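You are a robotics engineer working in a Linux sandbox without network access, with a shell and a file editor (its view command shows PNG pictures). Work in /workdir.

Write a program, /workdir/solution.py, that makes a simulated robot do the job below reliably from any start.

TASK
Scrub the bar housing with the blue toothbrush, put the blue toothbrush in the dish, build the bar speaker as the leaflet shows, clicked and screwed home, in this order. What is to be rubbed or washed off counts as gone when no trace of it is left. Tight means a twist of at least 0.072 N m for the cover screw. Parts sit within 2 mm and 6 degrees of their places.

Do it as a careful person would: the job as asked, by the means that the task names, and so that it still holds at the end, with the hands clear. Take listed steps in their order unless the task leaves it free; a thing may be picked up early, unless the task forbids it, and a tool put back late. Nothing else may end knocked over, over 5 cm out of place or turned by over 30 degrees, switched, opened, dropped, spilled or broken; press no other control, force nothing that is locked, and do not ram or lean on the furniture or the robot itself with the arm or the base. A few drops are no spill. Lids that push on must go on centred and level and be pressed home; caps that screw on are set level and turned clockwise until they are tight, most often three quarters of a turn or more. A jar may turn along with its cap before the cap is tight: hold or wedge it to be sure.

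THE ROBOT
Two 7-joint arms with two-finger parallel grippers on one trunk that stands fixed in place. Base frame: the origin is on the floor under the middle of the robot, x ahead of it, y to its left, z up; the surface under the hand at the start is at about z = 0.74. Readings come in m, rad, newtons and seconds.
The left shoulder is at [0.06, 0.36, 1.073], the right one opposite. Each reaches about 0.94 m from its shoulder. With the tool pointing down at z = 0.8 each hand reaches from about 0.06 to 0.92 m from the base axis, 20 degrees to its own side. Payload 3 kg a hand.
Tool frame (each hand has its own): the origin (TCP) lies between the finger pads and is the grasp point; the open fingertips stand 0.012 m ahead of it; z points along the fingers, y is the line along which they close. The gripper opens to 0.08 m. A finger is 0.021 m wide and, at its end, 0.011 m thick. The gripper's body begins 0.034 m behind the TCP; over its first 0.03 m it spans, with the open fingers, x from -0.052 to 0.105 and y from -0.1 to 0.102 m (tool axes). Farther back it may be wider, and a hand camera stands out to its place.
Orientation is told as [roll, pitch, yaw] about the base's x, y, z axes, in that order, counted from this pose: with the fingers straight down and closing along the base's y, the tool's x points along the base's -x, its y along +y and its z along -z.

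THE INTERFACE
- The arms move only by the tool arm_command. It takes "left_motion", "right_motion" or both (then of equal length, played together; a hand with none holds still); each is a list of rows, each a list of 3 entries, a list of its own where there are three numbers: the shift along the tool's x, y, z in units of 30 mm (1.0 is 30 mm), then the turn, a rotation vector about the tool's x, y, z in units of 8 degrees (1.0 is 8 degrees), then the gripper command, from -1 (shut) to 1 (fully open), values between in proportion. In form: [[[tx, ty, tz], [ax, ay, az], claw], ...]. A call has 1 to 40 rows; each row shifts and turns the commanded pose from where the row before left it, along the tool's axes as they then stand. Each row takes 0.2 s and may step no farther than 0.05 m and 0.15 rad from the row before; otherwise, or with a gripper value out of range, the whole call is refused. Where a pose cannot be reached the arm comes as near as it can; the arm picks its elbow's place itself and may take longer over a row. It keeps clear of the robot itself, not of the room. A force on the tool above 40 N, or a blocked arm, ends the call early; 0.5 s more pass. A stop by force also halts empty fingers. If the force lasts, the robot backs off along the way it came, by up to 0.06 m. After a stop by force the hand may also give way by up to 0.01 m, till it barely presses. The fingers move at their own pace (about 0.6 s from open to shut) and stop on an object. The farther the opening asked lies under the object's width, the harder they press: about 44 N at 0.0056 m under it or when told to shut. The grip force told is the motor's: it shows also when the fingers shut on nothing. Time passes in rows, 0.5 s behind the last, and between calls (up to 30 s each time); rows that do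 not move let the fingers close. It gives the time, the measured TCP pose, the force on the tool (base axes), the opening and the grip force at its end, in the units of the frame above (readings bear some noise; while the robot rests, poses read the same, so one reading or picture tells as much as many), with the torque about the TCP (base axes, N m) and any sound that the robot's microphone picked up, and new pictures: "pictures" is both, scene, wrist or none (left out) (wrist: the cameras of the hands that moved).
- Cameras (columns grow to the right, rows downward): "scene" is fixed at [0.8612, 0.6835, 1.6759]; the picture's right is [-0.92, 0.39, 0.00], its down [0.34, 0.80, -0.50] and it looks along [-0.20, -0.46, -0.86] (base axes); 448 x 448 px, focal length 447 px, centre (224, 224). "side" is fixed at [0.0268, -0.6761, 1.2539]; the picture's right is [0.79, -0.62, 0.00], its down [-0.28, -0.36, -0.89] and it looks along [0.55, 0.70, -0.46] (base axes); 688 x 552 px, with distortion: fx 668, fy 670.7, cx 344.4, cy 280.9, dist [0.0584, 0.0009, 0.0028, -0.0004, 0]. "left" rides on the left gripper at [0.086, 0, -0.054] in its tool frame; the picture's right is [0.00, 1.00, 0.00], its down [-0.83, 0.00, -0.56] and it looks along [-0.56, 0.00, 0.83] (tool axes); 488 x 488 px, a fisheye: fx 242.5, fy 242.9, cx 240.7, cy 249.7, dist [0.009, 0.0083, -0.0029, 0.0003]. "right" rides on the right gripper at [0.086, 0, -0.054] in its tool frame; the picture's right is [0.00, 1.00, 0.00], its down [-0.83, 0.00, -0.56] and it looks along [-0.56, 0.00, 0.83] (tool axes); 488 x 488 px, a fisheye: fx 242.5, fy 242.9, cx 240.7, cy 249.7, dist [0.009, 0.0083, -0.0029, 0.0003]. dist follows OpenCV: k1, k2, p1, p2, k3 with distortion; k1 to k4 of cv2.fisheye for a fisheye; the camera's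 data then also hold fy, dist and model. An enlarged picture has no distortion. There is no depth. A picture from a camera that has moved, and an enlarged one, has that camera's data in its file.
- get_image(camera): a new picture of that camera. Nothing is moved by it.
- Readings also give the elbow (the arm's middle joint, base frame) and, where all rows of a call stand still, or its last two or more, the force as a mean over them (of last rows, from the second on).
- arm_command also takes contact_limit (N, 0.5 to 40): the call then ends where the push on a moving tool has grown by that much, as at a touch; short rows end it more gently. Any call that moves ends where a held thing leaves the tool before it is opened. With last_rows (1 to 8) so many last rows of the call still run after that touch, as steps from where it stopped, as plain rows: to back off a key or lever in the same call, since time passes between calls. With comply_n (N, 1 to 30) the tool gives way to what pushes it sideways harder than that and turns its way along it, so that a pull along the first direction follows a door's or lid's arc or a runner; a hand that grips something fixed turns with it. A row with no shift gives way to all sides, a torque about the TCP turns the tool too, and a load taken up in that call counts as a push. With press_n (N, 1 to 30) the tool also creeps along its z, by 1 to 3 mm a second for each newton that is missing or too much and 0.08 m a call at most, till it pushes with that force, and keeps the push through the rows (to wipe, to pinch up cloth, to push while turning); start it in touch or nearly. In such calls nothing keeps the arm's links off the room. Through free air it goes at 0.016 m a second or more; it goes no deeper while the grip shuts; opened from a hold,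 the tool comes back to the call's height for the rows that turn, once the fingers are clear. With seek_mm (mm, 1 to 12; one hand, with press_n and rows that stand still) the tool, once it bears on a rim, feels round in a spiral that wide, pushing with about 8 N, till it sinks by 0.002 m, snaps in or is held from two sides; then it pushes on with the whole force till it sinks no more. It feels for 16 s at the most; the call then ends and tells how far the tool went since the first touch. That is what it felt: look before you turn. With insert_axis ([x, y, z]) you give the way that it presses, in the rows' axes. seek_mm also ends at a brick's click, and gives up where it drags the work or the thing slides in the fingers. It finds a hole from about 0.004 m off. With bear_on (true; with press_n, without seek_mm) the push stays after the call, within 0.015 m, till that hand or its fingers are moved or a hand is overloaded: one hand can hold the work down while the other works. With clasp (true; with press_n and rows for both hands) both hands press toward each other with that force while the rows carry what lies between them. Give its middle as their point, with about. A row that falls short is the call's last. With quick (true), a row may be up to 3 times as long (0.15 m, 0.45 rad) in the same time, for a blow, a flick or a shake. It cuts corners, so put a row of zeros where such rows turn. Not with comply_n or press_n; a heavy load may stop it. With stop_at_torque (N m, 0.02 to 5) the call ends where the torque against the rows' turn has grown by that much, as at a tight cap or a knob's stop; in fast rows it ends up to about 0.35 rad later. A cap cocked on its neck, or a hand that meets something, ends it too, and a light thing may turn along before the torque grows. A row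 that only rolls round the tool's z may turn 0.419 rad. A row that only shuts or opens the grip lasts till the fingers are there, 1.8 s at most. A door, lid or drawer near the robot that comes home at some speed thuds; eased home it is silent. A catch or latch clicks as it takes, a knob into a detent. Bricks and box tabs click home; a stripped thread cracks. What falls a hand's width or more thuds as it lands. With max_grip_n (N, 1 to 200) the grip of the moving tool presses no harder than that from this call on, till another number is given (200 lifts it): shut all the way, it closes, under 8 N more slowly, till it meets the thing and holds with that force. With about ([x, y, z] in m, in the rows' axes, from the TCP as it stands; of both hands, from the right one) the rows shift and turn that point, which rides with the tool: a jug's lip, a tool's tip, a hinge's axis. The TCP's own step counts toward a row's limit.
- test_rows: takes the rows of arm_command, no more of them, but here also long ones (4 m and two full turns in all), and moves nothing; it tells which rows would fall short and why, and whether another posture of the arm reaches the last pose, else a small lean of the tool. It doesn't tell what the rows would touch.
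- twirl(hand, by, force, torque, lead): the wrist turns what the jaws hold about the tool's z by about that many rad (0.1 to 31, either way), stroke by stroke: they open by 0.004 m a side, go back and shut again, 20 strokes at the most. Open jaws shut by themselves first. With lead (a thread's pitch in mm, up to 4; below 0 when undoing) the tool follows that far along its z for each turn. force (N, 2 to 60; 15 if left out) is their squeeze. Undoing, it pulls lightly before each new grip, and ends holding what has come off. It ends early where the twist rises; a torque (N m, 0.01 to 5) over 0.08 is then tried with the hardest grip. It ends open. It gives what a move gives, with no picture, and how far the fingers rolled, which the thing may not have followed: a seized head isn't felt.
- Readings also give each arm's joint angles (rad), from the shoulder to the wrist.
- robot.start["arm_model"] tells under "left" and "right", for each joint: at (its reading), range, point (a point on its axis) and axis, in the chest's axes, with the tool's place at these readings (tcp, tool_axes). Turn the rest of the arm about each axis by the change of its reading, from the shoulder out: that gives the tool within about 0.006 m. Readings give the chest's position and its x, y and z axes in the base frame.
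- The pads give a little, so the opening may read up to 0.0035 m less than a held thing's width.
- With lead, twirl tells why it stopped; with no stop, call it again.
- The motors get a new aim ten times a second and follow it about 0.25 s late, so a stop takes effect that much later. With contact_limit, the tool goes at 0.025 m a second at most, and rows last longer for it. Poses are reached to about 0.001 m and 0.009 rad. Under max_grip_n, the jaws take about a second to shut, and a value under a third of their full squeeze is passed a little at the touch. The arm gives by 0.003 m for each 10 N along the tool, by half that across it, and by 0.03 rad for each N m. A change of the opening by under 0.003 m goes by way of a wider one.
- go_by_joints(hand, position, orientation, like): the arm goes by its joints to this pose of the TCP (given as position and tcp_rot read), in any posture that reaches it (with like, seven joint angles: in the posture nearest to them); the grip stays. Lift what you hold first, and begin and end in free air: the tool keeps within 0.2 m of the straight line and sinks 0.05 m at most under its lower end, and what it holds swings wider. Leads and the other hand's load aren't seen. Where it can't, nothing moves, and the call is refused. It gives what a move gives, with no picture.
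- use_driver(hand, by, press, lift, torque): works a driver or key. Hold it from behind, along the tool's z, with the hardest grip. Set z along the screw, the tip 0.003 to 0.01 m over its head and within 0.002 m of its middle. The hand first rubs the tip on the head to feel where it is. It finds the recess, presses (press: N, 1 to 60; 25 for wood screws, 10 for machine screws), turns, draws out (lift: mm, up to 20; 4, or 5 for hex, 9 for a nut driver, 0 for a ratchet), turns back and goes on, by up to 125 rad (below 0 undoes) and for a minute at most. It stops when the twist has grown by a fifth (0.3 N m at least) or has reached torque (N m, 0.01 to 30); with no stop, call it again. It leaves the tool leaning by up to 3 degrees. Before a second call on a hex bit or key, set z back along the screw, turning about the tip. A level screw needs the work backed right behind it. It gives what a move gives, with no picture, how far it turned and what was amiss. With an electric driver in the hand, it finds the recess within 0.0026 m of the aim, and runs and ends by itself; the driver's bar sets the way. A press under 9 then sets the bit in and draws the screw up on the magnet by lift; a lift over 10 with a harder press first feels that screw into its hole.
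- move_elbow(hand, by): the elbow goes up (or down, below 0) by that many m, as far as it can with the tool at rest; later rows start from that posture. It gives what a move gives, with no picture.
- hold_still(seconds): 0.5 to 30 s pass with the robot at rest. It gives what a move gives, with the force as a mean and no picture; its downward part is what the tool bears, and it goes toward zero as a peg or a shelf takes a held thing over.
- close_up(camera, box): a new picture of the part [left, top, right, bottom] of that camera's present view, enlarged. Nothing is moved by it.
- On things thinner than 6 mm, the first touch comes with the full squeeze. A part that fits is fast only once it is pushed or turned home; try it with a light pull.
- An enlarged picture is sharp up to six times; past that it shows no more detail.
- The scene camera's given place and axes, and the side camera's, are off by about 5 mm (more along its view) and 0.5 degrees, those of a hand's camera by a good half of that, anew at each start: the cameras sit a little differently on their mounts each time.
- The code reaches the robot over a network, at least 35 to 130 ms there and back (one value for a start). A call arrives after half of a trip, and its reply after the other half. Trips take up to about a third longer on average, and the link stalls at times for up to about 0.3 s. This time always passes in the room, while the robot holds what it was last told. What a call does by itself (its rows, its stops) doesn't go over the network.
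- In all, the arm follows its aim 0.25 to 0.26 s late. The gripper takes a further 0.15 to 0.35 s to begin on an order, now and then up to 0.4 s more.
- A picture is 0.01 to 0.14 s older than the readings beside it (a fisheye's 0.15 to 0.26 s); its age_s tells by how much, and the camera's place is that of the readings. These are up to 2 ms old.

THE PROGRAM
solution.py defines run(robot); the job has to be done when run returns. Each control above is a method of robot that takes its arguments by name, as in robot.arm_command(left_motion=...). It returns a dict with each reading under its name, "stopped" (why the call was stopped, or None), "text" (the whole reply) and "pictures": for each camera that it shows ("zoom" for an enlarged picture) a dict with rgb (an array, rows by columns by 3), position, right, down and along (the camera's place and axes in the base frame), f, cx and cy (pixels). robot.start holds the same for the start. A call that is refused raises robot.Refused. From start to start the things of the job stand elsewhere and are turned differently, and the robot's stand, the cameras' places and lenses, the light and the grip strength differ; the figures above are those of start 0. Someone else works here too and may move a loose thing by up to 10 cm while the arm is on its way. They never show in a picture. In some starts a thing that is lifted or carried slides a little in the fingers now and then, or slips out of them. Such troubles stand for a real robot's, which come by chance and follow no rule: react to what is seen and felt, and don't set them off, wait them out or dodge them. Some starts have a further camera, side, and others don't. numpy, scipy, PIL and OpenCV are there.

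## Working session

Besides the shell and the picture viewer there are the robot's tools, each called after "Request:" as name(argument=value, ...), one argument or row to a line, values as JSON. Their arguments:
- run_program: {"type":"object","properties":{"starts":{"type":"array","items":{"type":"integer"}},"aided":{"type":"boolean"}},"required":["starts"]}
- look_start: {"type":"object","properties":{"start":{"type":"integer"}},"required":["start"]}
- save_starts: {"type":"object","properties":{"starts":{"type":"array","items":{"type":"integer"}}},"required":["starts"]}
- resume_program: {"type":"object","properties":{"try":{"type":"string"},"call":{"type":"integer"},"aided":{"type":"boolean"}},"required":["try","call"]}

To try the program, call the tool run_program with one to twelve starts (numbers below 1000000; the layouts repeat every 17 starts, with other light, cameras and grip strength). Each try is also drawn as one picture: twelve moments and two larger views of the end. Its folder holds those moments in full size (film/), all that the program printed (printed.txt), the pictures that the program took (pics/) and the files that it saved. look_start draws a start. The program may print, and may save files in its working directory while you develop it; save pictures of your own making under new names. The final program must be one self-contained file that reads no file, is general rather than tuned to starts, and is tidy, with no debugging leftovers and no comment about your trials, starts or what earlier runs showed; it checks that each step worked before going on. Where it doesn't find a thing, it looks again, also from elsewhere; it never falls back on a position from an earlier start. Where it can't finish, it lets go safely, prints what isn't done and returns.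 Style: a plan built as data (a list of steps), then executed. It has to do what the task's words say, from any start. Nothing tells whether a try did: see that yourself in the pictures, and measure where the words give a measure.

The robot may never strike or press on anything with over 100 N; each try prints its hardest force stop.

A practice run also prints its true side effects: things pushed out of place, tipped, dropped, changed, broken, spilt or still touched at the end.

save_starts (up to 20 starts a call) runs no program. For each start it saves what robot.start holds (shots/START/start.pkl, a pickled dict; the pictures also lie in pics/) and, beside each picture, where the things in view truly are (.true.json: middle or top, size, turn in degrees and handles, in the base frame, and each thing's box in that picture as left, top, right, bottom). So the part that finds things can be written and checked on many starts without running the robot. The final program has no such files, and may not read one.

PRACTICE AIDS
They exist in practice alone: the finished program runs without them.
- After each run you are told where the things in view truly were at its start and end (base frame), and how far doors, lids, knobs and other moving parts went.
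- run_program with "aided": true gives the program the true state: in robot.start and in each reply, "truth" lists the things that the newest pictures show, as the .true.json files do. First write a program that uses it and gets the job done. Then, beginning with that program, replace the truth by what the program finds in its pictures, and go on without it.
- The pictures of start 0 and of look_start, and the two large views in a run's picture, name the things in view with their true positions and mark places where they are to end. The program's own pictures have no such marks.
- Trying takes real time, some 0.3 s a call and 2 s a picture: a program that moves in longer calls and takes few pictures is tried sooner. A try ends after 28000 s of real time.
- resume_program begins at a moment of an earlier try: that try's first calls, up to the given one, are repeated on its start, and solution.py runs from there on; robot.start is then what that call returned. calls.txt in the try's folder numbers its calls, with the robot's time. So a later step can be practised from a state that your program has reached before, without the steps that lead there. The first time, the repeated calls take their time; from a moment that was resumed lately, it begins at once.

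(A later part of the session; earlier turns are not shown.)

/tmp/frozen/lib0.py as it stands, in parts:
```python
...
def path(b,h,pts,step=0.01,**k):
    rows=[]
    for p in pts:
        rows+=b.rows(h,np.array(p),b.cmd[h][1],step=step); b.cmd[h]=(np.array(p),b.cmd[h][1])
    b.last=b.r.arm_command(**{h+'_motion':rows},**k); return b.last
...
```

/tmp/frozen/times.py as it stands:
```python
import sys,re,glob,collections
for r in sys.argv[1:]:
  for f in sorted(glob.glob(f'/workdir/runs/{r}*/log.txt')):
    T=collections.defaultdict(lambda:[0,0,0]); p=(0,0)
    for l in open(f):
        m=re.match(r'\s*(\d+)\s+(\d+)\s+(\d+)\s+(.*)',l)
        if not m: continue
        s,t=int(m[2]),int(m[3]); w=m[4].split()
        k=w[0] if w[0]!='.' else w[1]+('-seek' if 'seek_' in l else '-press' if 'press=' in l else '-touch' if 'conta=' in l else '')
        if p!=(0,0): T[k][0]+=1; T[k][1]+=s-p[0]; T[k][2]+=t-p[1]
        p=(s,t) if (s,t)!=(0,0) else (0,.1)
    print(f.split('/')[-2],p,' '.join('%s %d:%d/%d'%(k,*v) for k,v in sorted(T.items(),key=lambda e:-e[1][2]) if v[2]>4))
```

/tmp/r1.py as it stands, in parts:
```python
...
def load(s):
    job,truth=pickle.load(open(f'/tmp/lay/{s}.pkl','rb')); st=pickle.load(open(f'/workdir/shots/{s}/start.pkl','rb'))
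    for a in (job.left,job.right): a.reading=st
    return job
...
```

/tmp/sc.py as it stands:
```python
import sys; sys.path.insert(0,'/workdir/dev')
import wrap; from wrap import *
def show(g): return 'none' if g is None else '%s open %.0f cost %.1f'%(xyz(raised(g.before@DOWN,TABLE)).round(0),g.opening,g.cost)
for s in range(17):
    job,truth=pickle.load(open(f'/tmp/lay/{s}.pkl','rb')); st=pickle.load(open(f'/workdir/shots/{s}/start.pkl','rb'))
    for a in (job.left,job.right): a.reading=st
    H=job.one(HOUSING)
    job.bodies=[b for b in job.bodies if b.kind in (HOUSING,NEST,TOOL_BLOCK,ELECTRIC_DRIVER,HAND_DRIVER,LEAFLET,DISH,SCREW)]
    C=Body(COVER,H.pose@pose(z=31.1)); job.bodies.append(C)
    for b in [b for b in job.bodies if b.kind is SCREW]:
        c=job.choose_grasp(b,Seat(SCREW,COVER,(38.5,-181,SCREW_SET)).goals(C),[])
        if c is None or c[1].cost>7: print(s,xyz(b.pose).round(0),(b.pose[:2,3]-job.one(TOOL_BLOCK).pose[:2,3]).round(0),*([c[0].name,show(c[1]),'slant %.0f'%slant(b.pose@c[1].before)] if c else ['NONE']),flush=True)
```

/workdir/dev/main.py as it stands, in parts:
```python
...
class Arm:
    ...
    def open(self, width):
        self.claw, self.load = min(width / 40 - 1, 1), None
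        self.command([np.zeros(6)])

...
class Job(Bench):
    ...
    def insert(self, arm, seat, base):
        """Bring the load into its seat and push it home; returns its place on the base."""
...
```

Request:
resume_program(
  try="054_start14",
  call=115,
)

```text
start 14: the program ran to its end; ended at 795 s after 178 calls; force stops 0; side effects: none; picture: runs/065_start14/film.png
truly, at the start (base frame, m): blue toothbrush middle [0.81, 0.129, 0.758], turned -90.0 degrees; bar housing middle [0.565, -0.03, 0.764], turned -90.0 degrees; bar dish top [0.825, -0.115, 0.744], turned -90.0 degrees; bar cover middle [0.701, -0.004, 0.754], turned -94.0 degrees; driver gasket middle [0.53, 0.361, 0.752], turned -90.0 degrees; bar driver middle [0.677, 0.423, 0.753], turned -138.0 degrees; bass tube middle [0.84, 0.311, 0.755], turned 23.0 degrees; driver gasket middle [0.533, 0.271, 0.752], turned -92.0 degrees; bar driver middle [0.861, 0.397, 0.753], turned -109.0 degrees; bass tube middle [0.586, 0.21, 0.755], turned 83.0 degrees; bar battery middle [0.57, -0.578, 0.749], turned -105.0 degrees; main board middle [0.558, -0.498, 0.747], turned -76.0 degrees; driver clamp middle [0.669, 0.301, 0.751], turned -39.0 degrees; rubber foot middle [0.574, -0.394, 0.747], turned 78.0 degrees; driver clamp middle [0.565, 0.441, 0.751], turned -179.0 degrees; rubber foot middle [0.48, -0.318, 0.747], turned -157.0 degrees
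truly, at the end (base frame, m): blue toothbrush middle [0.794, 0.109, 0.745], turned -20.0 degrees; bar housing middle [0.645, -0.054, 0.776], turned -149.0 degrees; bar dish top [0.829, -0.114, 0.744], turned -91.0 degrees; bar cover middle [0.728, -0.132, 0.788], turned -174.0 degrees; driver gasket middle [0.53, 0.361, 0.752], turned -90.0 degrees; bar driver middle [0.677, 0.423, 0.753], turned -138.0 degrees; bass tube middle [0.84, 0.311, 0.755], turned 23.0 degrees; driver gasket middle [0.533, 0.271, 0.752], turned -92.0 degrees; bar driver middle [0.861, 0.397, 0.753], turned -109.0 degrees; bass tube middle [0.586, 0.21, 0.755], turned 83.0 degrees; bar battery middle [0.57, -0.578, 0.749], turned -105.0 degrees; main board middle [0.558, -0.498, 0.747], turned -76.0 degrees; driver clamp middle [0.669, 0.301, 0.751], turned -39.0 degrees; rubber foot middle [0.574, -0.394, 0.747], turned 78.0 degrees; driver clamp middle [0.565, 0.441, 0.751], turned -179.0 degrees; rubber foot middle [0.48, -0.318, 0.747], turned -157.0 degrees
FAILED at 19 set a cover screw
calls 293 sim 794.6 real 666
```

```bash
cd /workdir; cat /tmp/sc.txt; awk '$1>=141' runs/065_start14/log.txt | grep -v ' \. arm' | cut -c1-200
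```

```text
1 [ 560. -236.    0.    0.    0.    0.] [-58.  26.] right [ -6.   0.  21.   0.  51. 180.] open 19 cost 24.1 slant 51
2 [ 886. -470.   -0.    0.   -0.   -0.] [ 116. -105.] NONE
5 [ 756. -394.   -0.    0.   -0.   -0.] [  32. -127.] right [  6.  -3.  20.   0.  20. -30.] open 19 cost 8.3 slant 20
6 [ 610. -400.    0.    0.   -0.   -0.] [  -9. -136.] right [ -2.  -7.  20.   0. -20.  75.] open 19 cost 7.0 slant 20
9 [ 678. -401.   -0.    0.   -0.   -0.] [ -41. -136.] right [ -2.  -7.  20.   0. -20.  75.] open 19 cost 7.0 slant 20
12 [ 805. -204.    3.   79.   -0.  -62.] [134. 110.] NONE
13 [ 719. -223.   -0.   -0.   -0.   -0.] [-48.  89.] right [ -7.   0.  20.   0.  20. 180.] open 19 cost 13.2 slant 20
 141  308   59   pic v038 right
 141  308   59   fit electric driver [ 822.2 -317.1   19.4   -0.    -0.4   -0.3] d [ 1.6  0.5 -1.1  0.1 -0.5 -0.1] e0.77 c0.58 o1.00 n2896  v037 v038
 141  308   59   fit screw [ 820.5 -318.3    0.     0.6   -0.1   -0. ] d [-0.3  0.2  0.   0.6 -0.1 -0. ] e0.72 c0.70 o1.00 n332  v037
 144  404  165    . use r 0 [ 821.5 -314.9  206.5] [ 0.5  0.3 70.2] F [ 0.2 -0.2 -2.8] o41.9 q4,48,-1  turned: 0.0 stopped: the bit has found no recess
 148  409  175   pic v039 right
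 148  409  179   search screw | [ 819.5 -330.3    5.5   87.8    0.1  -89.4] e0.42 c0.36 q0.12 | [ 809.7 -301.4    0.    -0.    -0.     0. ] e0.20 c0.36 q0.07 v039
 153  421  197   pic v040 right
 155  422  200   pic v041 right
 155  422  201   fit electric driver [ 525.9 -211.3   60.     0.1    0.    -0.1] d [-0.8  0.5  0.   0.2  0.2 -0.1] e0.78 c0.58 o1.00 n2902  v040 v041
 155  422  201   fit cover [565.3 -29.9  31.8   0.    0.   -0.3] d [ 0.9  0.3  0.  -0.   0.  -0.3] e0.65 c0.84 o1.00 n2321  v040
 158  452  248    . use r 0 [ 524.9 -210.3  221.6] [ 0.2  0.4 91.7] F [-0.2  1.  -4.8] o41.9 q10,-1,7  turned: 0.0 stopped: the driver has come to a stand: the screw is home, or wants a harder push
 162  458  260   pic v042 right
 165  462  266   pic v043 right
 165  462  266   fit cover [567.4 -28.4  31.8   0.    0.    0.1] d [ 2.1  1.5  0.  -0.   0.   0.4] e0.06 c0.88 o1.00 n4110 BAD v042 v043
 165  462  267   fit screw [ 525.8 -208.7   32.7   -1.9    1.8   -0.3] d [-0.   1.9  4.  -1.9  1.7 -0. ] e0.12 c0.80 o0.80 n665 BAD v042 v043
 168  466  274   pic v044 right
 171  471  282   pic v045 right
 171  471  282   fit cover [567.  -28.1  31.8   0.    0.    0. ] d [ 1.8  1.8  0.  -0.  -0.   0.3] e0.08 c0.76 o1.00 n4139 BAD v044 v045
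 171  471  283   fit screw [ 529.5 -215.1   31.2    1.8    0.3   -0.3] d [ 3.7 -4.4  2.5  1.8  0.3  0. ] e0.13 c0.96 o0.80 n640 BAD v044 v045
 171  471  283   sits False [0. 0. 0. 0. 0. 0.] clicked False
 174  478  297   pic v046 right
 177  484  305   pic v047 right
 177  484  306   fit cover [566.6 -28.6  31.8   0.    0.   -0.3] d [ 1.4  1.2 -0.   0.   0.  -0. ] e0.12 c0.75 o1.00 n4128 BAD v046 v047
 177  484  306   fit screw [ 524.4 -218.4   37.8    3.2   -1.1   -0.3] d [-1.4 -7.7  3.7  3.2 -1.1 -0. ] e0.17 c0.91 o0.80 n755 BAD v046 v047
 180  493  320   pic v048 right
 182  496  325    . go_ r 0 [ 477.  -188.   275.1] [  0.  -27.1 -24.8] F [ 0.3  0.2 -3.3] o41.9 q-12,-23,39 
 185  501  332   pic v049 right
 185  501  332   fit cover [566.7 -31.7  31.8   0.    0.   -0. ] d [ 1.5 -1.8  0.  -0.   0.   0.2] e0.11 c0.77 o1.00 n3959 BAD v048 v049
 185  501  333   fit screw [ 523.7 -205.    30.8   -4.9   -0.1   -0.3] d [-2.1  5.7 -3.3 -4.9 -0.1 -0. ] e0.36 c0.34 o0.80 n655 BAD v048 v049
 185  501  333   sits False [0. 0. 0. 0. 0. 0.] clicked False
 185  501  333 SETBACK the screw has not gone into its hole
 189  510  346   pic v050 right
 189  510  346   fit electric driver [ 768.5 -337.2   74.9   -4.     0.4    0. ] d [ -1.5 -15.   -0.8  -4.1   0.4  -0.1] e0.79 c0.51 o0.70 n1375  v050
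 189  510  346   fit tool block [ 770.3 -365.3   -0.    -0.     0.1   -0.1] d [0.6 0.4 0.  0.  0.  0. ] e0.78 c0.93 o1.00 n655  v050
 198  528  366    . go_ r 0 [ 771.7 -322.7  282.9] [ 0.2 -4.1 90.4] F [ 0.3  0.4 -0.5] o45.1 q-6,32,11 
 201  533  370   pic v051 right
 201  533  377   search screw | [ 519.  -212.3    9.6   79.6   -0.1  -35.1] e0.58 c0.53 q0.21 | [ 521.4 -200.3   40.4   13.1   14.6    1.7] e0.69 c0.15 q0.16 | [ 516.8 -219.6   41.    79.6   -0.1 -128
 204  543  383   pic v052 right
 204  543  401   search screw | [ 593.3 -290.2   23.8   79.    -0.   -30.6] e0.56 c0.59 q0.34 | [ 616.8 -261.6    0.     0.    -0.    -0. ] e0.30 c0.96 q0.20 | [ 608.4 -274.4    2.5   79.1    0.   -60
 207  565  412   pic v053 right
 207  565  412   search screw v053
 210  569  416   pic v054 right
 210  569  420   search screw | [ 633.4 -319.8    0.    -0.    -0.     0. ] e0.76 c0.86 q0.68 v054
 210  569  421   grasp screw right [ -3.4   0.9  20.8   0.    0.  -15. ] open 19 cost 1.1
 210  569  422   grasp screw right [ -3.4   0.9  20.8   0.    0.  -15. ] open 19 cost 1.1
 214  580  430   pic v055 right
 214  580  430   fit screw [ 634.1 -320.3    0.    -0.     0.    -0. ] d [ 0.7 -0.5 -0.  -0.   0.  -0. ] e0.67 c0.78 o1.00 n1210  v054 v055
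 217  585  433 SETBACK a finger met something beside the screw
 220  590  438   pic v056 right
 220  590  441   search screw | [ 632.8 -320.2    0.     0.    -0.    -0. ] e0.85 c0.85 q0.76 v056
 220  590  442   grasp screw right [ -3.4   0.9  20.8   0.    0.  -15. ] open 19 cost 1.1
 220  590  443   grasp screw right [ -2.5   2.5  20.8  -0.   -0.  -45. ] open 19 cost 1.5
 224  599  451   pic v057 right
 224  599  452   fit screw [ 633.6 -320.5    0.     0.     0.     0. ] d [ 0.9 -0.3  0.  -0.   0.   0. ] e0.71 c0.77 o1.00 n1221  v056 v057
 227  604  455 SETBACK a finger met something beside the screw
 230  611  462   pic v058 right
 230  611  465   search screw | [ 633.2 -319.9    0.     0.    -0.    -0. ] e0.80 c0.85 q0.72 v058
 230  611  466   grasp screw right [ -3.4   0.9  20.8   0.    0.  -15. ] open 19 cost 1.1
 230  611  467   grasp screw right [ -3.6   3.6  20.    0.   10.  135. ] open 19 cost 3.0
 234  620  475   pic v059 right
 234  620  476   fit screw [ 632.8 -319.6    0.     0.    -0.    -0. ] d [-0.3  0.3  0.   0.  -0.  -0. ] e0.72 c0.78 o1.00 n1247  v058 v059
 242  633  489   pic v060 right
 242  633  489   fit screw [ 524.8 -210.4   56.1   -0.4    0.1   44.7] d [-1.  -0.1 -0.1 -0.2 -0.1 -0. ] e0.67 c0.74 o1.00 n363  v060
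 242  633  489   fit cover [566.7 -32.   31.8   0.    0.    0. ] d [ 1.4 -2.1 -0.   0.  -0.   0.3] e0.14 c0.49 o1.00 n1460 BAD v060
 253  678  548   pic v061 right
 253  678  548   fit screw [ 525.4 -210.5   55.3    0.    -0.    44.7] d [-0.2 -0.  -0.  -0.   0.1  0. ] e0.73 c0.76 o1.00 n348  v061
 253  678  549   fit cover [565.1 -26.4  31.8   0.    0.   -0.3] d [-0.1  3.4 -0.   0.  -0.   0. ] e0.17 c0.57 o1.00 n1253 BAD v061
 263  721  597    . go_ r 0 [ 525.8 -218.8  117.6] [  -0.8   10.3 -179.8] F [ 0.5 -0.1 -0.8] o10.6 q4,11,11 
 265  730  602    . go_ r 0 [ 536.  -220.8  124.6] [ -0.1 -11.3 -44.7] F [-0.8  0.1 -0.5] o10.6 q28,12,-11 
 267  731  604   pic v062 right
 270  735  608   pic v063 right
 270  735  609   fit cover [566.2 -27.2  31.8   0.    0.   -0.1] d [ 0.9  2.7 -0.   0.  -0.   0.2] e0.18 c0.32 o1.00 n3618 BAD v062 v063
 270  735  609   fit screw [ 530.  -216.4   38.1    2.5    1.1   44.7] d [ 4.2 -5.7  4.   0.9  2.5  0. ] e0.29 c0.22 o0.80 n697 BAD v062 v063
 272  743  614    . go_ r 0 [ 517.6 -199.6  124.2] [  0.1 -11.1 129.9] F [ 0.  -0.4  0.6] o10.6 q12,12,5 
 274  744  616   pic v064 right
 277  749  620   pic v065 right
 277  749  621   fit cover [563.5 -27.5  31.8   0.    0.   -0.6] d [-1.8  2.3  0.  -0.   0.  -0.3] e0.15 c0.27 o1.00 n3953 BAD v064 v065
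 277  749  621   fit screw [ 527.4 -214.5   42.2    7.9    2.2   44.9] d [ 1.5 -3.9  8.2  4.1  7.1  0. ] e0.29 c0.20 o0.80 n810 BAD v064 v065
 277  749  621   sits False [0. 0. 0. 0. 0. 0.] clicked False
 277  749  621 SETBACK the screw does not sit in its place
 280  759  628   pic v066 right
 280  759  632   search screw | [ 530.3 -216.4   38.4   -0.     0.    -0. ] e0.58 c0.49 q0.35 | [ 546.3 -197.1   61.6   79.3   -0.   -94.3] e0.25 c0.96 q0.16 v066
 280  759  633   grasp screw right [-6.5  0.  20.8  0.  -0.   0. ] open 19 cost 3.0
 280  759  633   grasp screw right [ -6.5   0.   20.8   0.   -0.  180. ] open 19 cost 3.2
 284  775  643   pic v067 right
 284  775  644   fit screw [ 531.1 -216.3   36.4   -0.    -0.1    0. ] d [ 0.8  0.  -2.  -0.  -0.1  0. ] e0.50 c0.46 o0.88 n690 BAD v066 v067
 284  775  644 SETBACK the screw is no longer where it was seen
 286  779  647    . go_ r 0 [ 522.8 -216.6  115.5] [  -0.2   -0.2 -179.7] F [-0.3 -0.7  0.3] o18.8 q4,12,12 
 289  785  652   pic v068 right
 289  785  656   search screw | [ 531.  -217.    38.4   -0.     0.    -0. ] e0.62 c0.57 q0.40 | [ 537.7 -199.    59.    -0.    -0.     0. ] e0.18 c0.80 q0.11 v068
 289  785  656   grasp screw right [-6.5  0.  20.8  0.  -0.   0. ] open 19 cost 6.0
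 289  785  657   grasp screw right [ -8.1   0.   19.5   0.  -10.    0. ] open 19 cost 7.7
 293  795  665   pic v069 right
 293  795  666   fit screw [ 531.  -217.    38.4   -0.     0.    -0. ] d [ 0. -0. -0. -0. -0.  0.] e0.24 c0.24 o1.00 n1209 BAD v068 v069
 293  795  666 SETBACK the screw is no longer where it was seen
```

```bash
cd /workdir; cat > /tmp/q.py <<'E'
import sys; sys.path.insert(0,'/workdir/dev')
import wrap,pickle,numpy as np,cv2,glob
ims=[]; d=glob.glob(f'/workdir/runs/{sys.argv[1]}*')[0]
for n in sys.argv[2:]:
    v=pickle.load(open(f'{d}/v/v{int(n):03d}.pkl','rb')); im=v.rgb.astype(np.uint8)
    ims.append(cv2.resize(im,(400,400),interpolation=cv2.INTER_AREA))
ims+=[ims[0]*0]*(-len(ims)%3)
cv2.imwrite('/tmp/a.png',np.vstack([np.hstack(ims[k:k+3]) for k in range(0,len(ims),3)])[...,::-1])
E
cp /tmp/q.py dev/raw.py; python3 dev/raw.py 065 39 40 42 43 51 52; awk '$1>=144 && $1<=160' runs/065_start14/log.txt | grep ' \. ' | cut -c1-200; cat /tmp/sc.txt
```

```text
 144  404  165    . use r 0 [ 821.5 -314.9  206.5] [ 0.5  0.3 70.2] F [ 0.2 -0.2 -2.8] o41.9 q4,48,-1  turned: 0.0 stopped: the bit has found no recess
 145  405  166    . arm r 1 [ 821.3 -314.7  220.4] [ 0.5  0.3 70.2] F [ 0.8  0.1 -3.9] o41.9 q4,47,-1 
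 146  408  172    . arm r 10 [ 800.  -243.1  302.3] [ -0.2   7.9 104.7] F [-0.7  0.4 -3. ] o41.9 q9,40,3 
 149  417  189    . arm r 10 [ 525.3 -211.2  281.1] [ 0.3  0.  90. ] F [ 0.2  0.2 -2.9] o41.9 q10,-6,7 
 150  418  191    . arm r 2 [ 526.9 -210.9  266.9] [ 0.3  0.1 90.1] F [ 0.1  0.5 -2.8] o41.9 q10,-5,7 
 151  419  193    . arm r 4 conta=6 [ 526.1 -211.4  251.8] [ 0.3  0.1 90.1] F [ 0.1  0.6 -3.5] o41.9 q10,-4,7 
 156  424  203    . arm r 2 [ 527.2 -211.2  251.9] [ 0.3  0.1 90.1] F [-0.7  0.2 -3.4] o41.9 q10,-4,7 
 157  425  205    . arm r 2 [ 525.9 -210.3  247.1] [ 0.3  0.1 90.1] F [ 0.2  0.3 -2.8] o41.9 q10,-3,7 
 158  452  248    . use r 0 [ 524.9 -210.3  221.6] [ 0.2  0.4 91.7] F [-0.2  1.  -4.8] o41.9 q10,-1,7  turned: 0.0 stopped: the driver has come to a stand: the screw is home, or wants a harder push
 159  453  250    . arm r 1 [ 524.7 -210.8  237.5] [ 0.2  0.2 91.4] F [-0.3  0.9 -5.7] o41.9 q10,-3,7 
 160  456  256    . arm r 9 [ 528.3 -264.7  253.6] [ -0.4 -27.   91.4] F [ 0.7  0.6 -3.8] o41.9 q8,-6,-4 
1 [ 560. -236.    0.    0.    0.    0.] [-58.  26.] right [ -6.   0.  21.   0.  51. 180.] open 19 cost 24.1 slant 51
2 [ 886. -470.   -0.    0.   -0.   -0.] [ 116. -105.] NONE
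5 [ 756. -394.   -0.    0.   -0.   -0.] [  32. -127.] right [  6.  -3.  20.   0.  20. -30.] open 19 cost 8.3 slant 20
6 [ 610. -400.    0.    0.   -0.   -0.] [  -9. -136.] right [ -2.  -7.  20.   0. -20.  75.] open 19 cost 7.0 slant 20
9 [ 678. -401.   -0.    0.   -0.   -0.] [ -41. -136.] right [ -2.  -7.  20.   0. -20.  75.] open 19 cost 7.0 slant 20
12 [ 805. -204.    3.   79.   -0.  -62.] [134. 110.] NONE
13 [ 719. -223.   -0.   -0.   -0.   -0.] [-48.  89.] right [ -7.   0.  20.   0.  20. 180.] open 19 cost 13.2 slant 20
```

View /tmp/a.png

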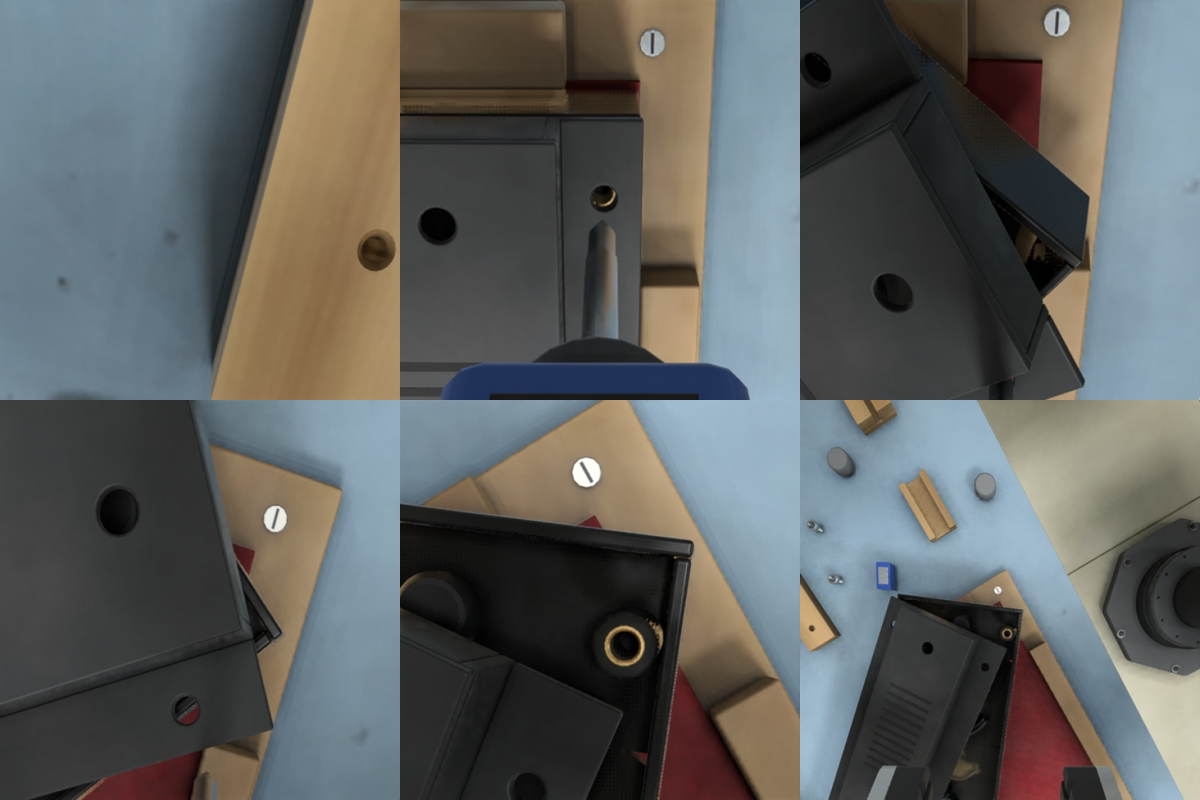

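```bash
cd /workdir; python3 dev/times.py 050_start17 2>&1 | tail -20; grep STEP runs/050_start17/log.txt | cut -c1-60 | tr '\n' ';'; cat /tmp/sc.txt | wc -l; pgrep -f sc.py; nproc; cat src/4_vision.py | sed -n 150,445p
```

```text
050_start17 (1932, 2953) arm 356:1141/1151 pic 159:269/505 search 39:0/307 arm-touch 126:221/279 use 4:114/227 arm-press 27:128/216 fit 163:0/108 arm-seek 3:32/96 go_ 16:27/24 grasp 22:0/24 calib 2:0/9
   0    0    0 STEP 0 look around;  62  139  377 STEP 1 scrub the housing; 187  425  761 STEP 2 put the toothbrush in the dish; 205  472  822 STEP 3 fit the battery; 234  528  894 STEP 4 fit the gasket; 265  580  963 STEP 5 fit the gasket; 292  624 1032 STEP 6 fit the main board; 325  682 1111 STEP 7 fit the driver; 370  770 1232 STEP 8 fit the driver; 400  842 1362 STEP 9 fit the blue plug; 432  905 1458 STEP 10 fit the clamp; 462  972 1550 STEP 11 fit the clamp; 517 1075 1696 STEP 12 fit the bass tube; 548 1138 1782 STEP 13 fit the bass tube; 578 1200 1854 STEP 14 measure the housing; 590 1230 1891 STEP 15 fit the cover; 628 1298 1990 STEP 16 fit the rubber foot; 659 1369 2073 STEP 17 fit the rubber foot; 689 1430 2169 STEP 18 fit the screw; 719 1483 2253 STEP 19 fit the screw; 749 1549 2375 STEP 20 fit the screw; 777 1608 2458 STEP 21 fit the screw; 807 1673 2533 STEP 22 tighten a cover screw; 837 1754 2641 STEP 23 tighten a cover screw; 851 1802 2733 STEP 24 tighten a cover screw; 865 1854 2829 STEP 25 tighten a cover screw; 879 1902 2912 STEP 26 put the electric driver back; 891 1928 2950 STEP 27 take the hands clear;7
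2
        kept = kept[self.shows(placed[kept], [body, *others])]
        colours = np.array([solid.colour or "" for solid in body.shape.solids])[owner[kept]]
        total = np.zeros(len(poses))
        for colour in set(colours) - {""}:
            total += sample(self.colour_map(colour), self.pixels(poses, points[kept[colours == colour]])).sum(1)
        return total, (colours != "").sum()


def doubled(directions):
    x, y = directions.T
    return np.c_[x * x - y * y, 2 * x * y]


@dataclass
class Guess:
    """Where a body may be: near its pose, shifted along and turned about the axes of `pivot` by about `spread`."""
    body: Body
    spread: tuple
    pivot: np.ndarray = None
    odds: float = 1.0  # below 1 for an unusual way to lie
    floor: float = 0.0  # no corner can be lower

    def __post_init__(self):
        self.spread = np.array(self.spread, float)
        if self.pivot is None:
            self.pivot = frame(self.body.middle)

    def poses(self, changes):
        return self.pivot @ nudged(np.eye(4), changes) @ inv(self.pivot) @ self.body.pose


@dataclass(eq=False)
class Fit:
    """A measured body; `edges` and `colour` tell from 0 to 1 how well the pictures bear it out."""
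    body: Body
    edges: float = 0.0
    colour: float = 0.0
    seen: float = 0.0
    odds: float = 1.0

    @property
    def quality(self):
        return self.edges * (0.3 + 0.7 * self.colour) * self.odds

    @property
    def good(self):
        return self.seen > 60 and self.quality > self.body.kind.least


def scan(guess, views, others, centre=np.zeros(6), share=2.0, count=500):
    """Try many changes within that share of the guess's spread; returns the best score and change, and their step."""
    travel = share * guess.spread * np.r_[1, 1, 1, [np.radians(guess.body.shape.radius)] * 3]
    step = 0.6 * max(np.prod(1 + 1.5 * travel) / count, 1) ** (1 / max((travel > 1).sum(), 1))
    changes = centre + ((lots(count, 6) + 0.5) % 1 * 2 - 1) * share * guess.spread
    poses = guess.poses(changes)
    body = replace(guess.body, pose=poses[0])
    edges, colours, lengths, skin = np.zeros(count), np.zeros(count), 1e-6, 1e-6
    for view in views:
        scale = min(view.project(body.middle)[1], 15)
        points, directions, weights = view.outline(body, others, np.clip(body.shape.radius * scale / 10, 4, 20))
        if len(points):
            across = view.crossings(carried(body.pose, points), directions @ body.pose[:3, :3].T)[2]
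            found = sample(view.edge_map(step * scale), view.pixels(poses, points)).reshape(count, -1)
            edges, lengths = edges + found @ (doubled(across) * weights[:, None]).ravel(), lengths + weights.sum()
            total, samples = view.colour_match(body, poses, others)
            colours, skin = colours + total, skin + samples
    scores = edges / lengths + 0.5 * colours / skin
    return scores.max(), changes[scores.argmax()], step


def refine(guess, views, others, change=np.zeros(6), window=1.0, eye=None):
    """Draw the body's edges onto the pictures' edges. With `eye`, that camera's mount is corrected as well."""
    spreads = np.r_[guess.spread, MOUNT_SPREAD if eye else np.zeros(6)] + 1e-4
    state, mount = np.r_[change, np.zeros(6)], eye and eye.mount
    for step, share in enumerate([1, 1, 0.7, 0.5, 0.35, 0.25, 0.25]):
        body = replace(guess.body, pose=guess.poses(state[:6]))
        if step in (0, 3):
            outlines = [(view, *view.outline(body, others)) for view in views]
        rows = [edge_equations(view, body, guess.pivot, *outline, window * share)
                for view, *outline in outlines if len(outline[0])]
        if not rows:
            return Fit(body)
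        jacobian, misses, strengths, lengths, blurs = map(np.concatenate, zip(*rows))
        delta = np.zeros(12)
        for _ in range(4):
            left = misses - jacobian @ delta
            weights = strengths * lengths / 40 / blurs ** 2 / (1 + (left / np.maximum(blurs, window * share / 2)) ** 2)
            delta = np.linalg.solve((jacobian.T * weights) @ jacobian + np.diag(spreads ** -2),
                                    (jacobian.T * weights) @ misses - state / spreads ** 2)
        state = state + delta
        if eye:
            eye.mount = mount @ nudged(np.eye(4), state[6:])
    body = replace(guess.body, pose=guess.poses(state[:6]))
    support = strengths * np.exp(-((misses - jacobian @ delta) / blurs) ** 2 / 8)
    totals, samples = zip(*[view.colour_match(body, body.pose[None], others) for view in views])
    return Fit(body, support @ lengths / lengths.sum(), (sum(totals)[0] + 2) / (sum(samples) + 3), lengths.sum())


def edge_equations(view, body, pivot, points, directions, lengths, window):
    """How far each edge sample misses its edge, in mm, and how changes of the body and the camera alter that."""
    points = carried(body.pose, points)
    pixels, scale, across = view.crossings(points, directions @ body.pose[:3, :3].T)
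    offsets, strengths = view.nearest_edges(pixels, across, max(window * np.median(scale), 1.2))
    camera = view.camera
    pull = np.c_[across, -((pixels - view.centre) * across).sum(1) / view.focal] @ camera[:3, :3].T
    columns = []
    for about, sign in ((pivot, 1), (camera, -1)):
        local = sign * pull @ about[:3, :3]
        columns += [local, np.radians(np.cross(carried(inv(about), points), local))]
    return np.hstack(columns), offsets / scale, strengths, lengths, np.hypot(0.5 / scale, 0.15)


def measure(guesses, views, others, tries=3):
    """The best fit among the likeliest of some guesses, each narrowed down from coarse to fine."""
    fits = [Fit(guesses[0].body)]
    scans = [(scan(guess, views, others), guess) for guess in guesses]
    scans.sort(key=lambda entry: -entry[0][0] * entry[1].odds)
    for (_, change, step), guess in scans[:tries]:
        for share in (1, 0.5, 0.25, 0.12):
            if step > 1.2:
                _, change, step = scan(guess, views, others, change, share)
        fit = refine(guess, views, others, change, 1.5 * step)
        sunk = max(guess.floor - fit.body.corners[:, 2].min(), 0)
        fits.append(replace(fit, odds=guess.odds / (1 + (sunk / 2) ** 2)))
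    return max(fits, key=lambda fit: fit.quality)


def fit_mount(body, views, others):
    """Measure a body on the table, and with it where the camera of the views sits; returns the fit and the mount."""
    eye, equations, results = views[0].eye, [], []
    eye.mount = MOUNT
    for view in views:
        point = carried(view.camera, (0, 0, 180))
        seen = measure([Guess(body, (3.5, 3.5, 4, 0, 0, 0.7), frame(point))], [view], others).body
        equations.append(np.c_[-view.camera[:3, :3], np.eye(3)[:, :2], np.radians(np.cross(UP, point - body.middle)),
                               carried(seen.pose @ inv(body.pose), point) - point])
    for system in map(np.vstack, combinations(equations, len(views) - 1)):
        *shift, x, y, yaw = np.linalg.lstsq(system[:, :-1], system[:, -1], rcond=None)[0]
        eye.mount, fit = MOUNT @ frame(shift), Fit(replace(body, pose=nudged(body.pose, (x, y, 0, 0, 0, yaw))))
        for window in (2, 1):
            fit = refine(Guess(fit.body, (3, 3, 0, 0, 0, 1)), views, others, window=window, eye=eye)
        results.append((fit, eye.mount))
    return max(results, key=lambda result: result[0].edges)


def mosaic(views, colours, grid, height, others, floor=TABLE):
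    """How well each cell at this height suits each colour in the views that see it best; and which cells are seen.
    A cell counts as unseen where the hand or one of the other bodies is on its line of sight to the floor."""
    coarse = Grid(grid.low, grid.low + np.subtract(grid.size, 1) * grid.cell, max(grid.cell, 5)).places(height)
    sums, total = {colour: np.zeros(grid.size, np.float32) for colour in colours}, np.zeros(grid.size, np.float32)
    stretch = np.diag([grid.cell / max(grid.cell, 5)] * 2 + [1])
    for view in views:
        eye = view.camera[:3, 3]
        points = eye + (coarse - eye) * (eye[2] - floor - 1) / (eye[2] - height)
        clear = cv2.erode(view.shows(points.reshape(-1, 3)).reshape(coarse.shape[:2]).astype(np.uint8), None) > 0
        clear[clear] = view.shows(points[clear], others)
        if not clear.any():
            continue
        weights = clear * unit(eye - points)[..., 2] ** 6 * view.project(points)[1] ** 2
        plane = np.array([[0, grid.cell, grid.low[0]], [grid.cell, 0, grid.low[1]], [0, 0, height], [0, 0, 1]])
        weights = warped(weights.astype(np.float32), stretch, grid)
        weights *= warped(np.ones(view.rgb.shape[:2], np.float32), view.projection @ plane, grid) > 0.99
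        total += weights
        for colour in colours:
            sums[colour] += weights * warped(view.colour_map(colour), view.projection @ plane, grid)
    return {colour: sums[colour] / (total + 1e-6) for colour in colours}, total > 1e-4


def warped(image, to_image, grid):
    return cv2.warpPerspective(image, to_image, grid.size[::-1], flags=cv2.INTER_LINEAR | cv2.WARP_INVERSE_MAP)


def resting(kind, rest):
    """The pose in which the kind lies so on z = 0, with its middle over the origin."""
    turned = Body(kind, rest)
    return frame(-np.r_[turned.middle[:2], turned.corners[:, 2].min()]) @ rest


def spins(kind, rest):
    """Whether the kind, lying so, is the same at any yaw."""
    return kind.turns == 24 and abs(rest[2, 2]) > 0.99


def sightings(kind, views, area, others, floor, count):
    """The places at which the colours suit the kind as seen from above, best first, as (score, x, y, yaw, rest)."""
    size = kind.shape.radius
    grid = Grid(area[0] - size - 8, area[1] + size + 8, max(1.0, size / 30))
    within = ((grid.places()[..., :2] > area[0]) & (grid.places()[..., :2] < area[1])).all(-1)
    relief = Relief(others, grid)
    taken = (relief.under(grid.places(), 2.5) > floor + 1.2) | (relief.heights < floor - 3)
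    tall = [body for body in others if body.corners[:, 2].max() > floor + 10]
    found = []
    for rest in kind.rests:
        span = (-kind.swing, kind.swing) if kind.swing else (0, 180 if kind.turns == 2 else 360)
        yaws = [0] if spins(kind, rest) else np.arange(*span, np.clip(700 / size, 3, 30))
        patch = around((0, 0), grid.cell * np.ceil((size + 6) / grid.cell + 2), grid.cell)
        tops = [Relief([Body(kind, pose(yaw=yaw) @ resting(kind, rest))], patch, 0) for yaw in yaws]
        for top in tops:
            top.colours[top.heights > 80] = ""
        colours, counts = np.unique(tops[0].colours[tops[0].colours != ""], return_counts=True)
        key = colours[counts.argmax()]
        height = floor + 0.8 * tops[0].heights[tops[0].colours == key].mean()
        maps, seen = mosaic(views, colours, grid, height, tall, floor)
        blobs = cv2.connectedComponents(((maps[key] > 0.5) | ~seen).astype(np.uint8))[1]
        too_big = (np.bincount(blobs.ravel())[blobs] > 5 * counts.sum()) & (blobs > 0) & (size < 60)
        maps, scores = {colour: maps[colour] * ~taken * np.float32(1 - 0.5 * too_big) for colour in colours}, []
        for top in tops:
            inside = (top.heights > 0).astype(np.uint8)
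            ring = cv2.dilate(inside, patch.disc(4 + 2 * grid.cell)) - cv2.dilate(inside, patch.disc(grid.cell))
            kernels = {colour: (top.colours == colour) / counts.sum() for colour in colours}
            kernels[key] = kernels[key] - 0.8 * ring / ring.sum()
            scores.append(sum(cv2.filter2D(maps[colour], -1, kernels[colour].astype(np.float32)) for colour in colours))
        best, which = np.max(scores, 0) * within, np.argmax(scores, 0)
        for _ in range(count):
            cell = np.unravel_index(best.argmax(), best.shape)
            if best[cell] < 0.1:
                break
            found.append((best[cell], *(grid.low + np.array(cell) * grid.cell), yaws[which[cell]], rest))
            cv2.circle(best, cell[::-1], int(0.7 * size / grid.cell), 0, -1)
    found.sort(key=lambda entry: -entry[0])
    return [entry for k, entry in enumerate(found)
            if all(norm(np.subtract(entry[1:3], better[1:3])) > 0.3 * size for better in found[:k])]


def ways_to_lie(body, floor, loose, turn):
    """Guesses for a body whose place from above is about known: flat on the floor, or raised and leaning."""
    kind, guesses = body.kind, []
    rest = min(kind.rests, key=lambda rest: angle_between(rest[2, :3], body.pose[2, :3]))
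    odds = 1.0 if rest is kind.rests[0] else 0.9
    turn = 0 if spins(kind, rest) else turn
    for level, play, tilt, chance in [(0, 0.1, 0.1, 1), (9, 3, 0.7, 0.93), (2, 2, 9, 0.88)][:3 if kind.grips else 1]:
        start = levelled(body.pose, rest[2, :3]) if tilt < 5 else body.pose
        start = frame(np.r_[body.middle[:2] - Body(kind, start).middle[:2],
                            floor + level - Body(kind, start).corners[:, 2].min()]) @ start
        guesses.append(Guess(Body(kind, start), (loose, loose, play, tilt, tilt, turn), None, odds * chance,
                             floor + (level > 5) * 5))
    return guesses


def other_rests(body, floor):
    """Guesses for all the ways in which a small body may lie at its place, if it has several."""
    kind = body.kind
    return [Guess(Body(kind, pose(*body.middle[:2], floor, yaw=yaw) @ resting(kind, rest)),
                  (1.5, 1.5, 0.1, 0.1, 0.1, 0) if spins(kind, rest) else (1.5, 1.5, 0.3, 1.5, 1.5, 9),
                  odds=1.0 if rest is kind.rests[0] else 0.9)
            for rest in kind.rests if len(kind.rests) > 1 for yaw in ([0] if spins(kind, rest) else range(0, 360, 30))]


def levelled(start, axis):
    """The pose turned by the least that brings this axis of its own upright."""
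    turn = Rotation.align_vectors([UP], [start[:3, :3] @ axis])[0]
    return frame(start[:3, 3], turn.as_matrix() @ start[:3, :3])


def best_views(views, body, others, count=3):
    """The views that show most of the body, and most clearly."""
    points = carried(body.pose, body.shape.skin[0][::10])
    worth = [view.shows(points, [other for other in others if other.middle[2] > body.middle[2] + 10]).mean() ** 2
             * view.project(body.middle)[1] for view in views]
    return [views[k] for k in np.argsort(worth)[::-1][:count] if worth[k] > 0.02 * max(worth)]


def search(kind, views, floors, others, count=1):
    """The fits of the kind on the floors, each a height and an area; best first. The search ends once `count` of
    them are beyond doubt."""
    fits, size = [], kind.shape.radius
    places = [(*place, floor) for floor, area in floors
              for place in sightings(kind, views, area, others, floor, count + 5)]
    for score, x, y, yaw, rest, floor in sorted(places, key=lambda place: -place[0]):
        sure = [fit for fit in fits if fit.quality > kind.least + 0.15]
        if len(sure) >= count and all(norm(fit.body.middle[:2] - (x, y)) > size for fit in sure):
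            continue
        flips = [0] if kind.turns == 2 or kind.swing or kind.lookalikes or spins(kind, rest) else [0, 180]
        starts = [Body(kind, pose(x, y, floor, yaw=yaw + flip) @ resting(kind, rest)) for flip in flips]
        loose = 1 + size / 40 + np.ptp(starts[0].corners[:, 2]) / 12
        guesses = [guess for start in starts for guess in ways_to_lie(start, floor, loose, np.clip(400 / size, 3, 12))]
        chosen = best_views(views, starts[0], others, 3 if size < 80 else 6)
        fit = measure(guesses + other_rests(starts[0], floor), chosen, others, tries=5)
        if kind.lookalikes:
            turned = [Guess(Body(kind, fit.body.pose @ pose(yaw=yaw)), (0.2, 0.2, 0.1, 0.1, 0.1, 6), odds=fit.odds)
                      for yaw in kind.lookalikes]
            fit = measure(turned, chosen, others, len(turned))
        fit.body.views, fit.odds = tuple(chosen), fit.odds * min(1, 0.5 + 0.7 * score)
        rivals = [other for other in fits if norm(other.body.middle - fit.body.middle) < max(size, 12)]
        if fit.seen > 60 and all(fit.quality > other.quality for other in rivals):
            fits = [other for other in fits if other not in rivals] + [fit]
    return sorted(fits, key=lambda fit: -fit.quality)


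def mat_area(views, area):
    """The corners of the level rectangle that the mat covers within the area."""
    grid = Grid(*area, 3)
    mat = cv2.morphologyEx((mosaic(views, ["mat"], grid, TABLE, [])[0]["mat"] > 0.8).astype(np.uint8),
                           cv2.MORPH_OPEN, grid.disc(9))
    cells = [np.flatnonzero(mat.sum(axis) > 0.2 * mat.sum(axis).max())[[0, -1]] for axis in (1, 0)]
    return grid.low + np.transpose(cells) * grid.cell + [[2], [-2]]
```

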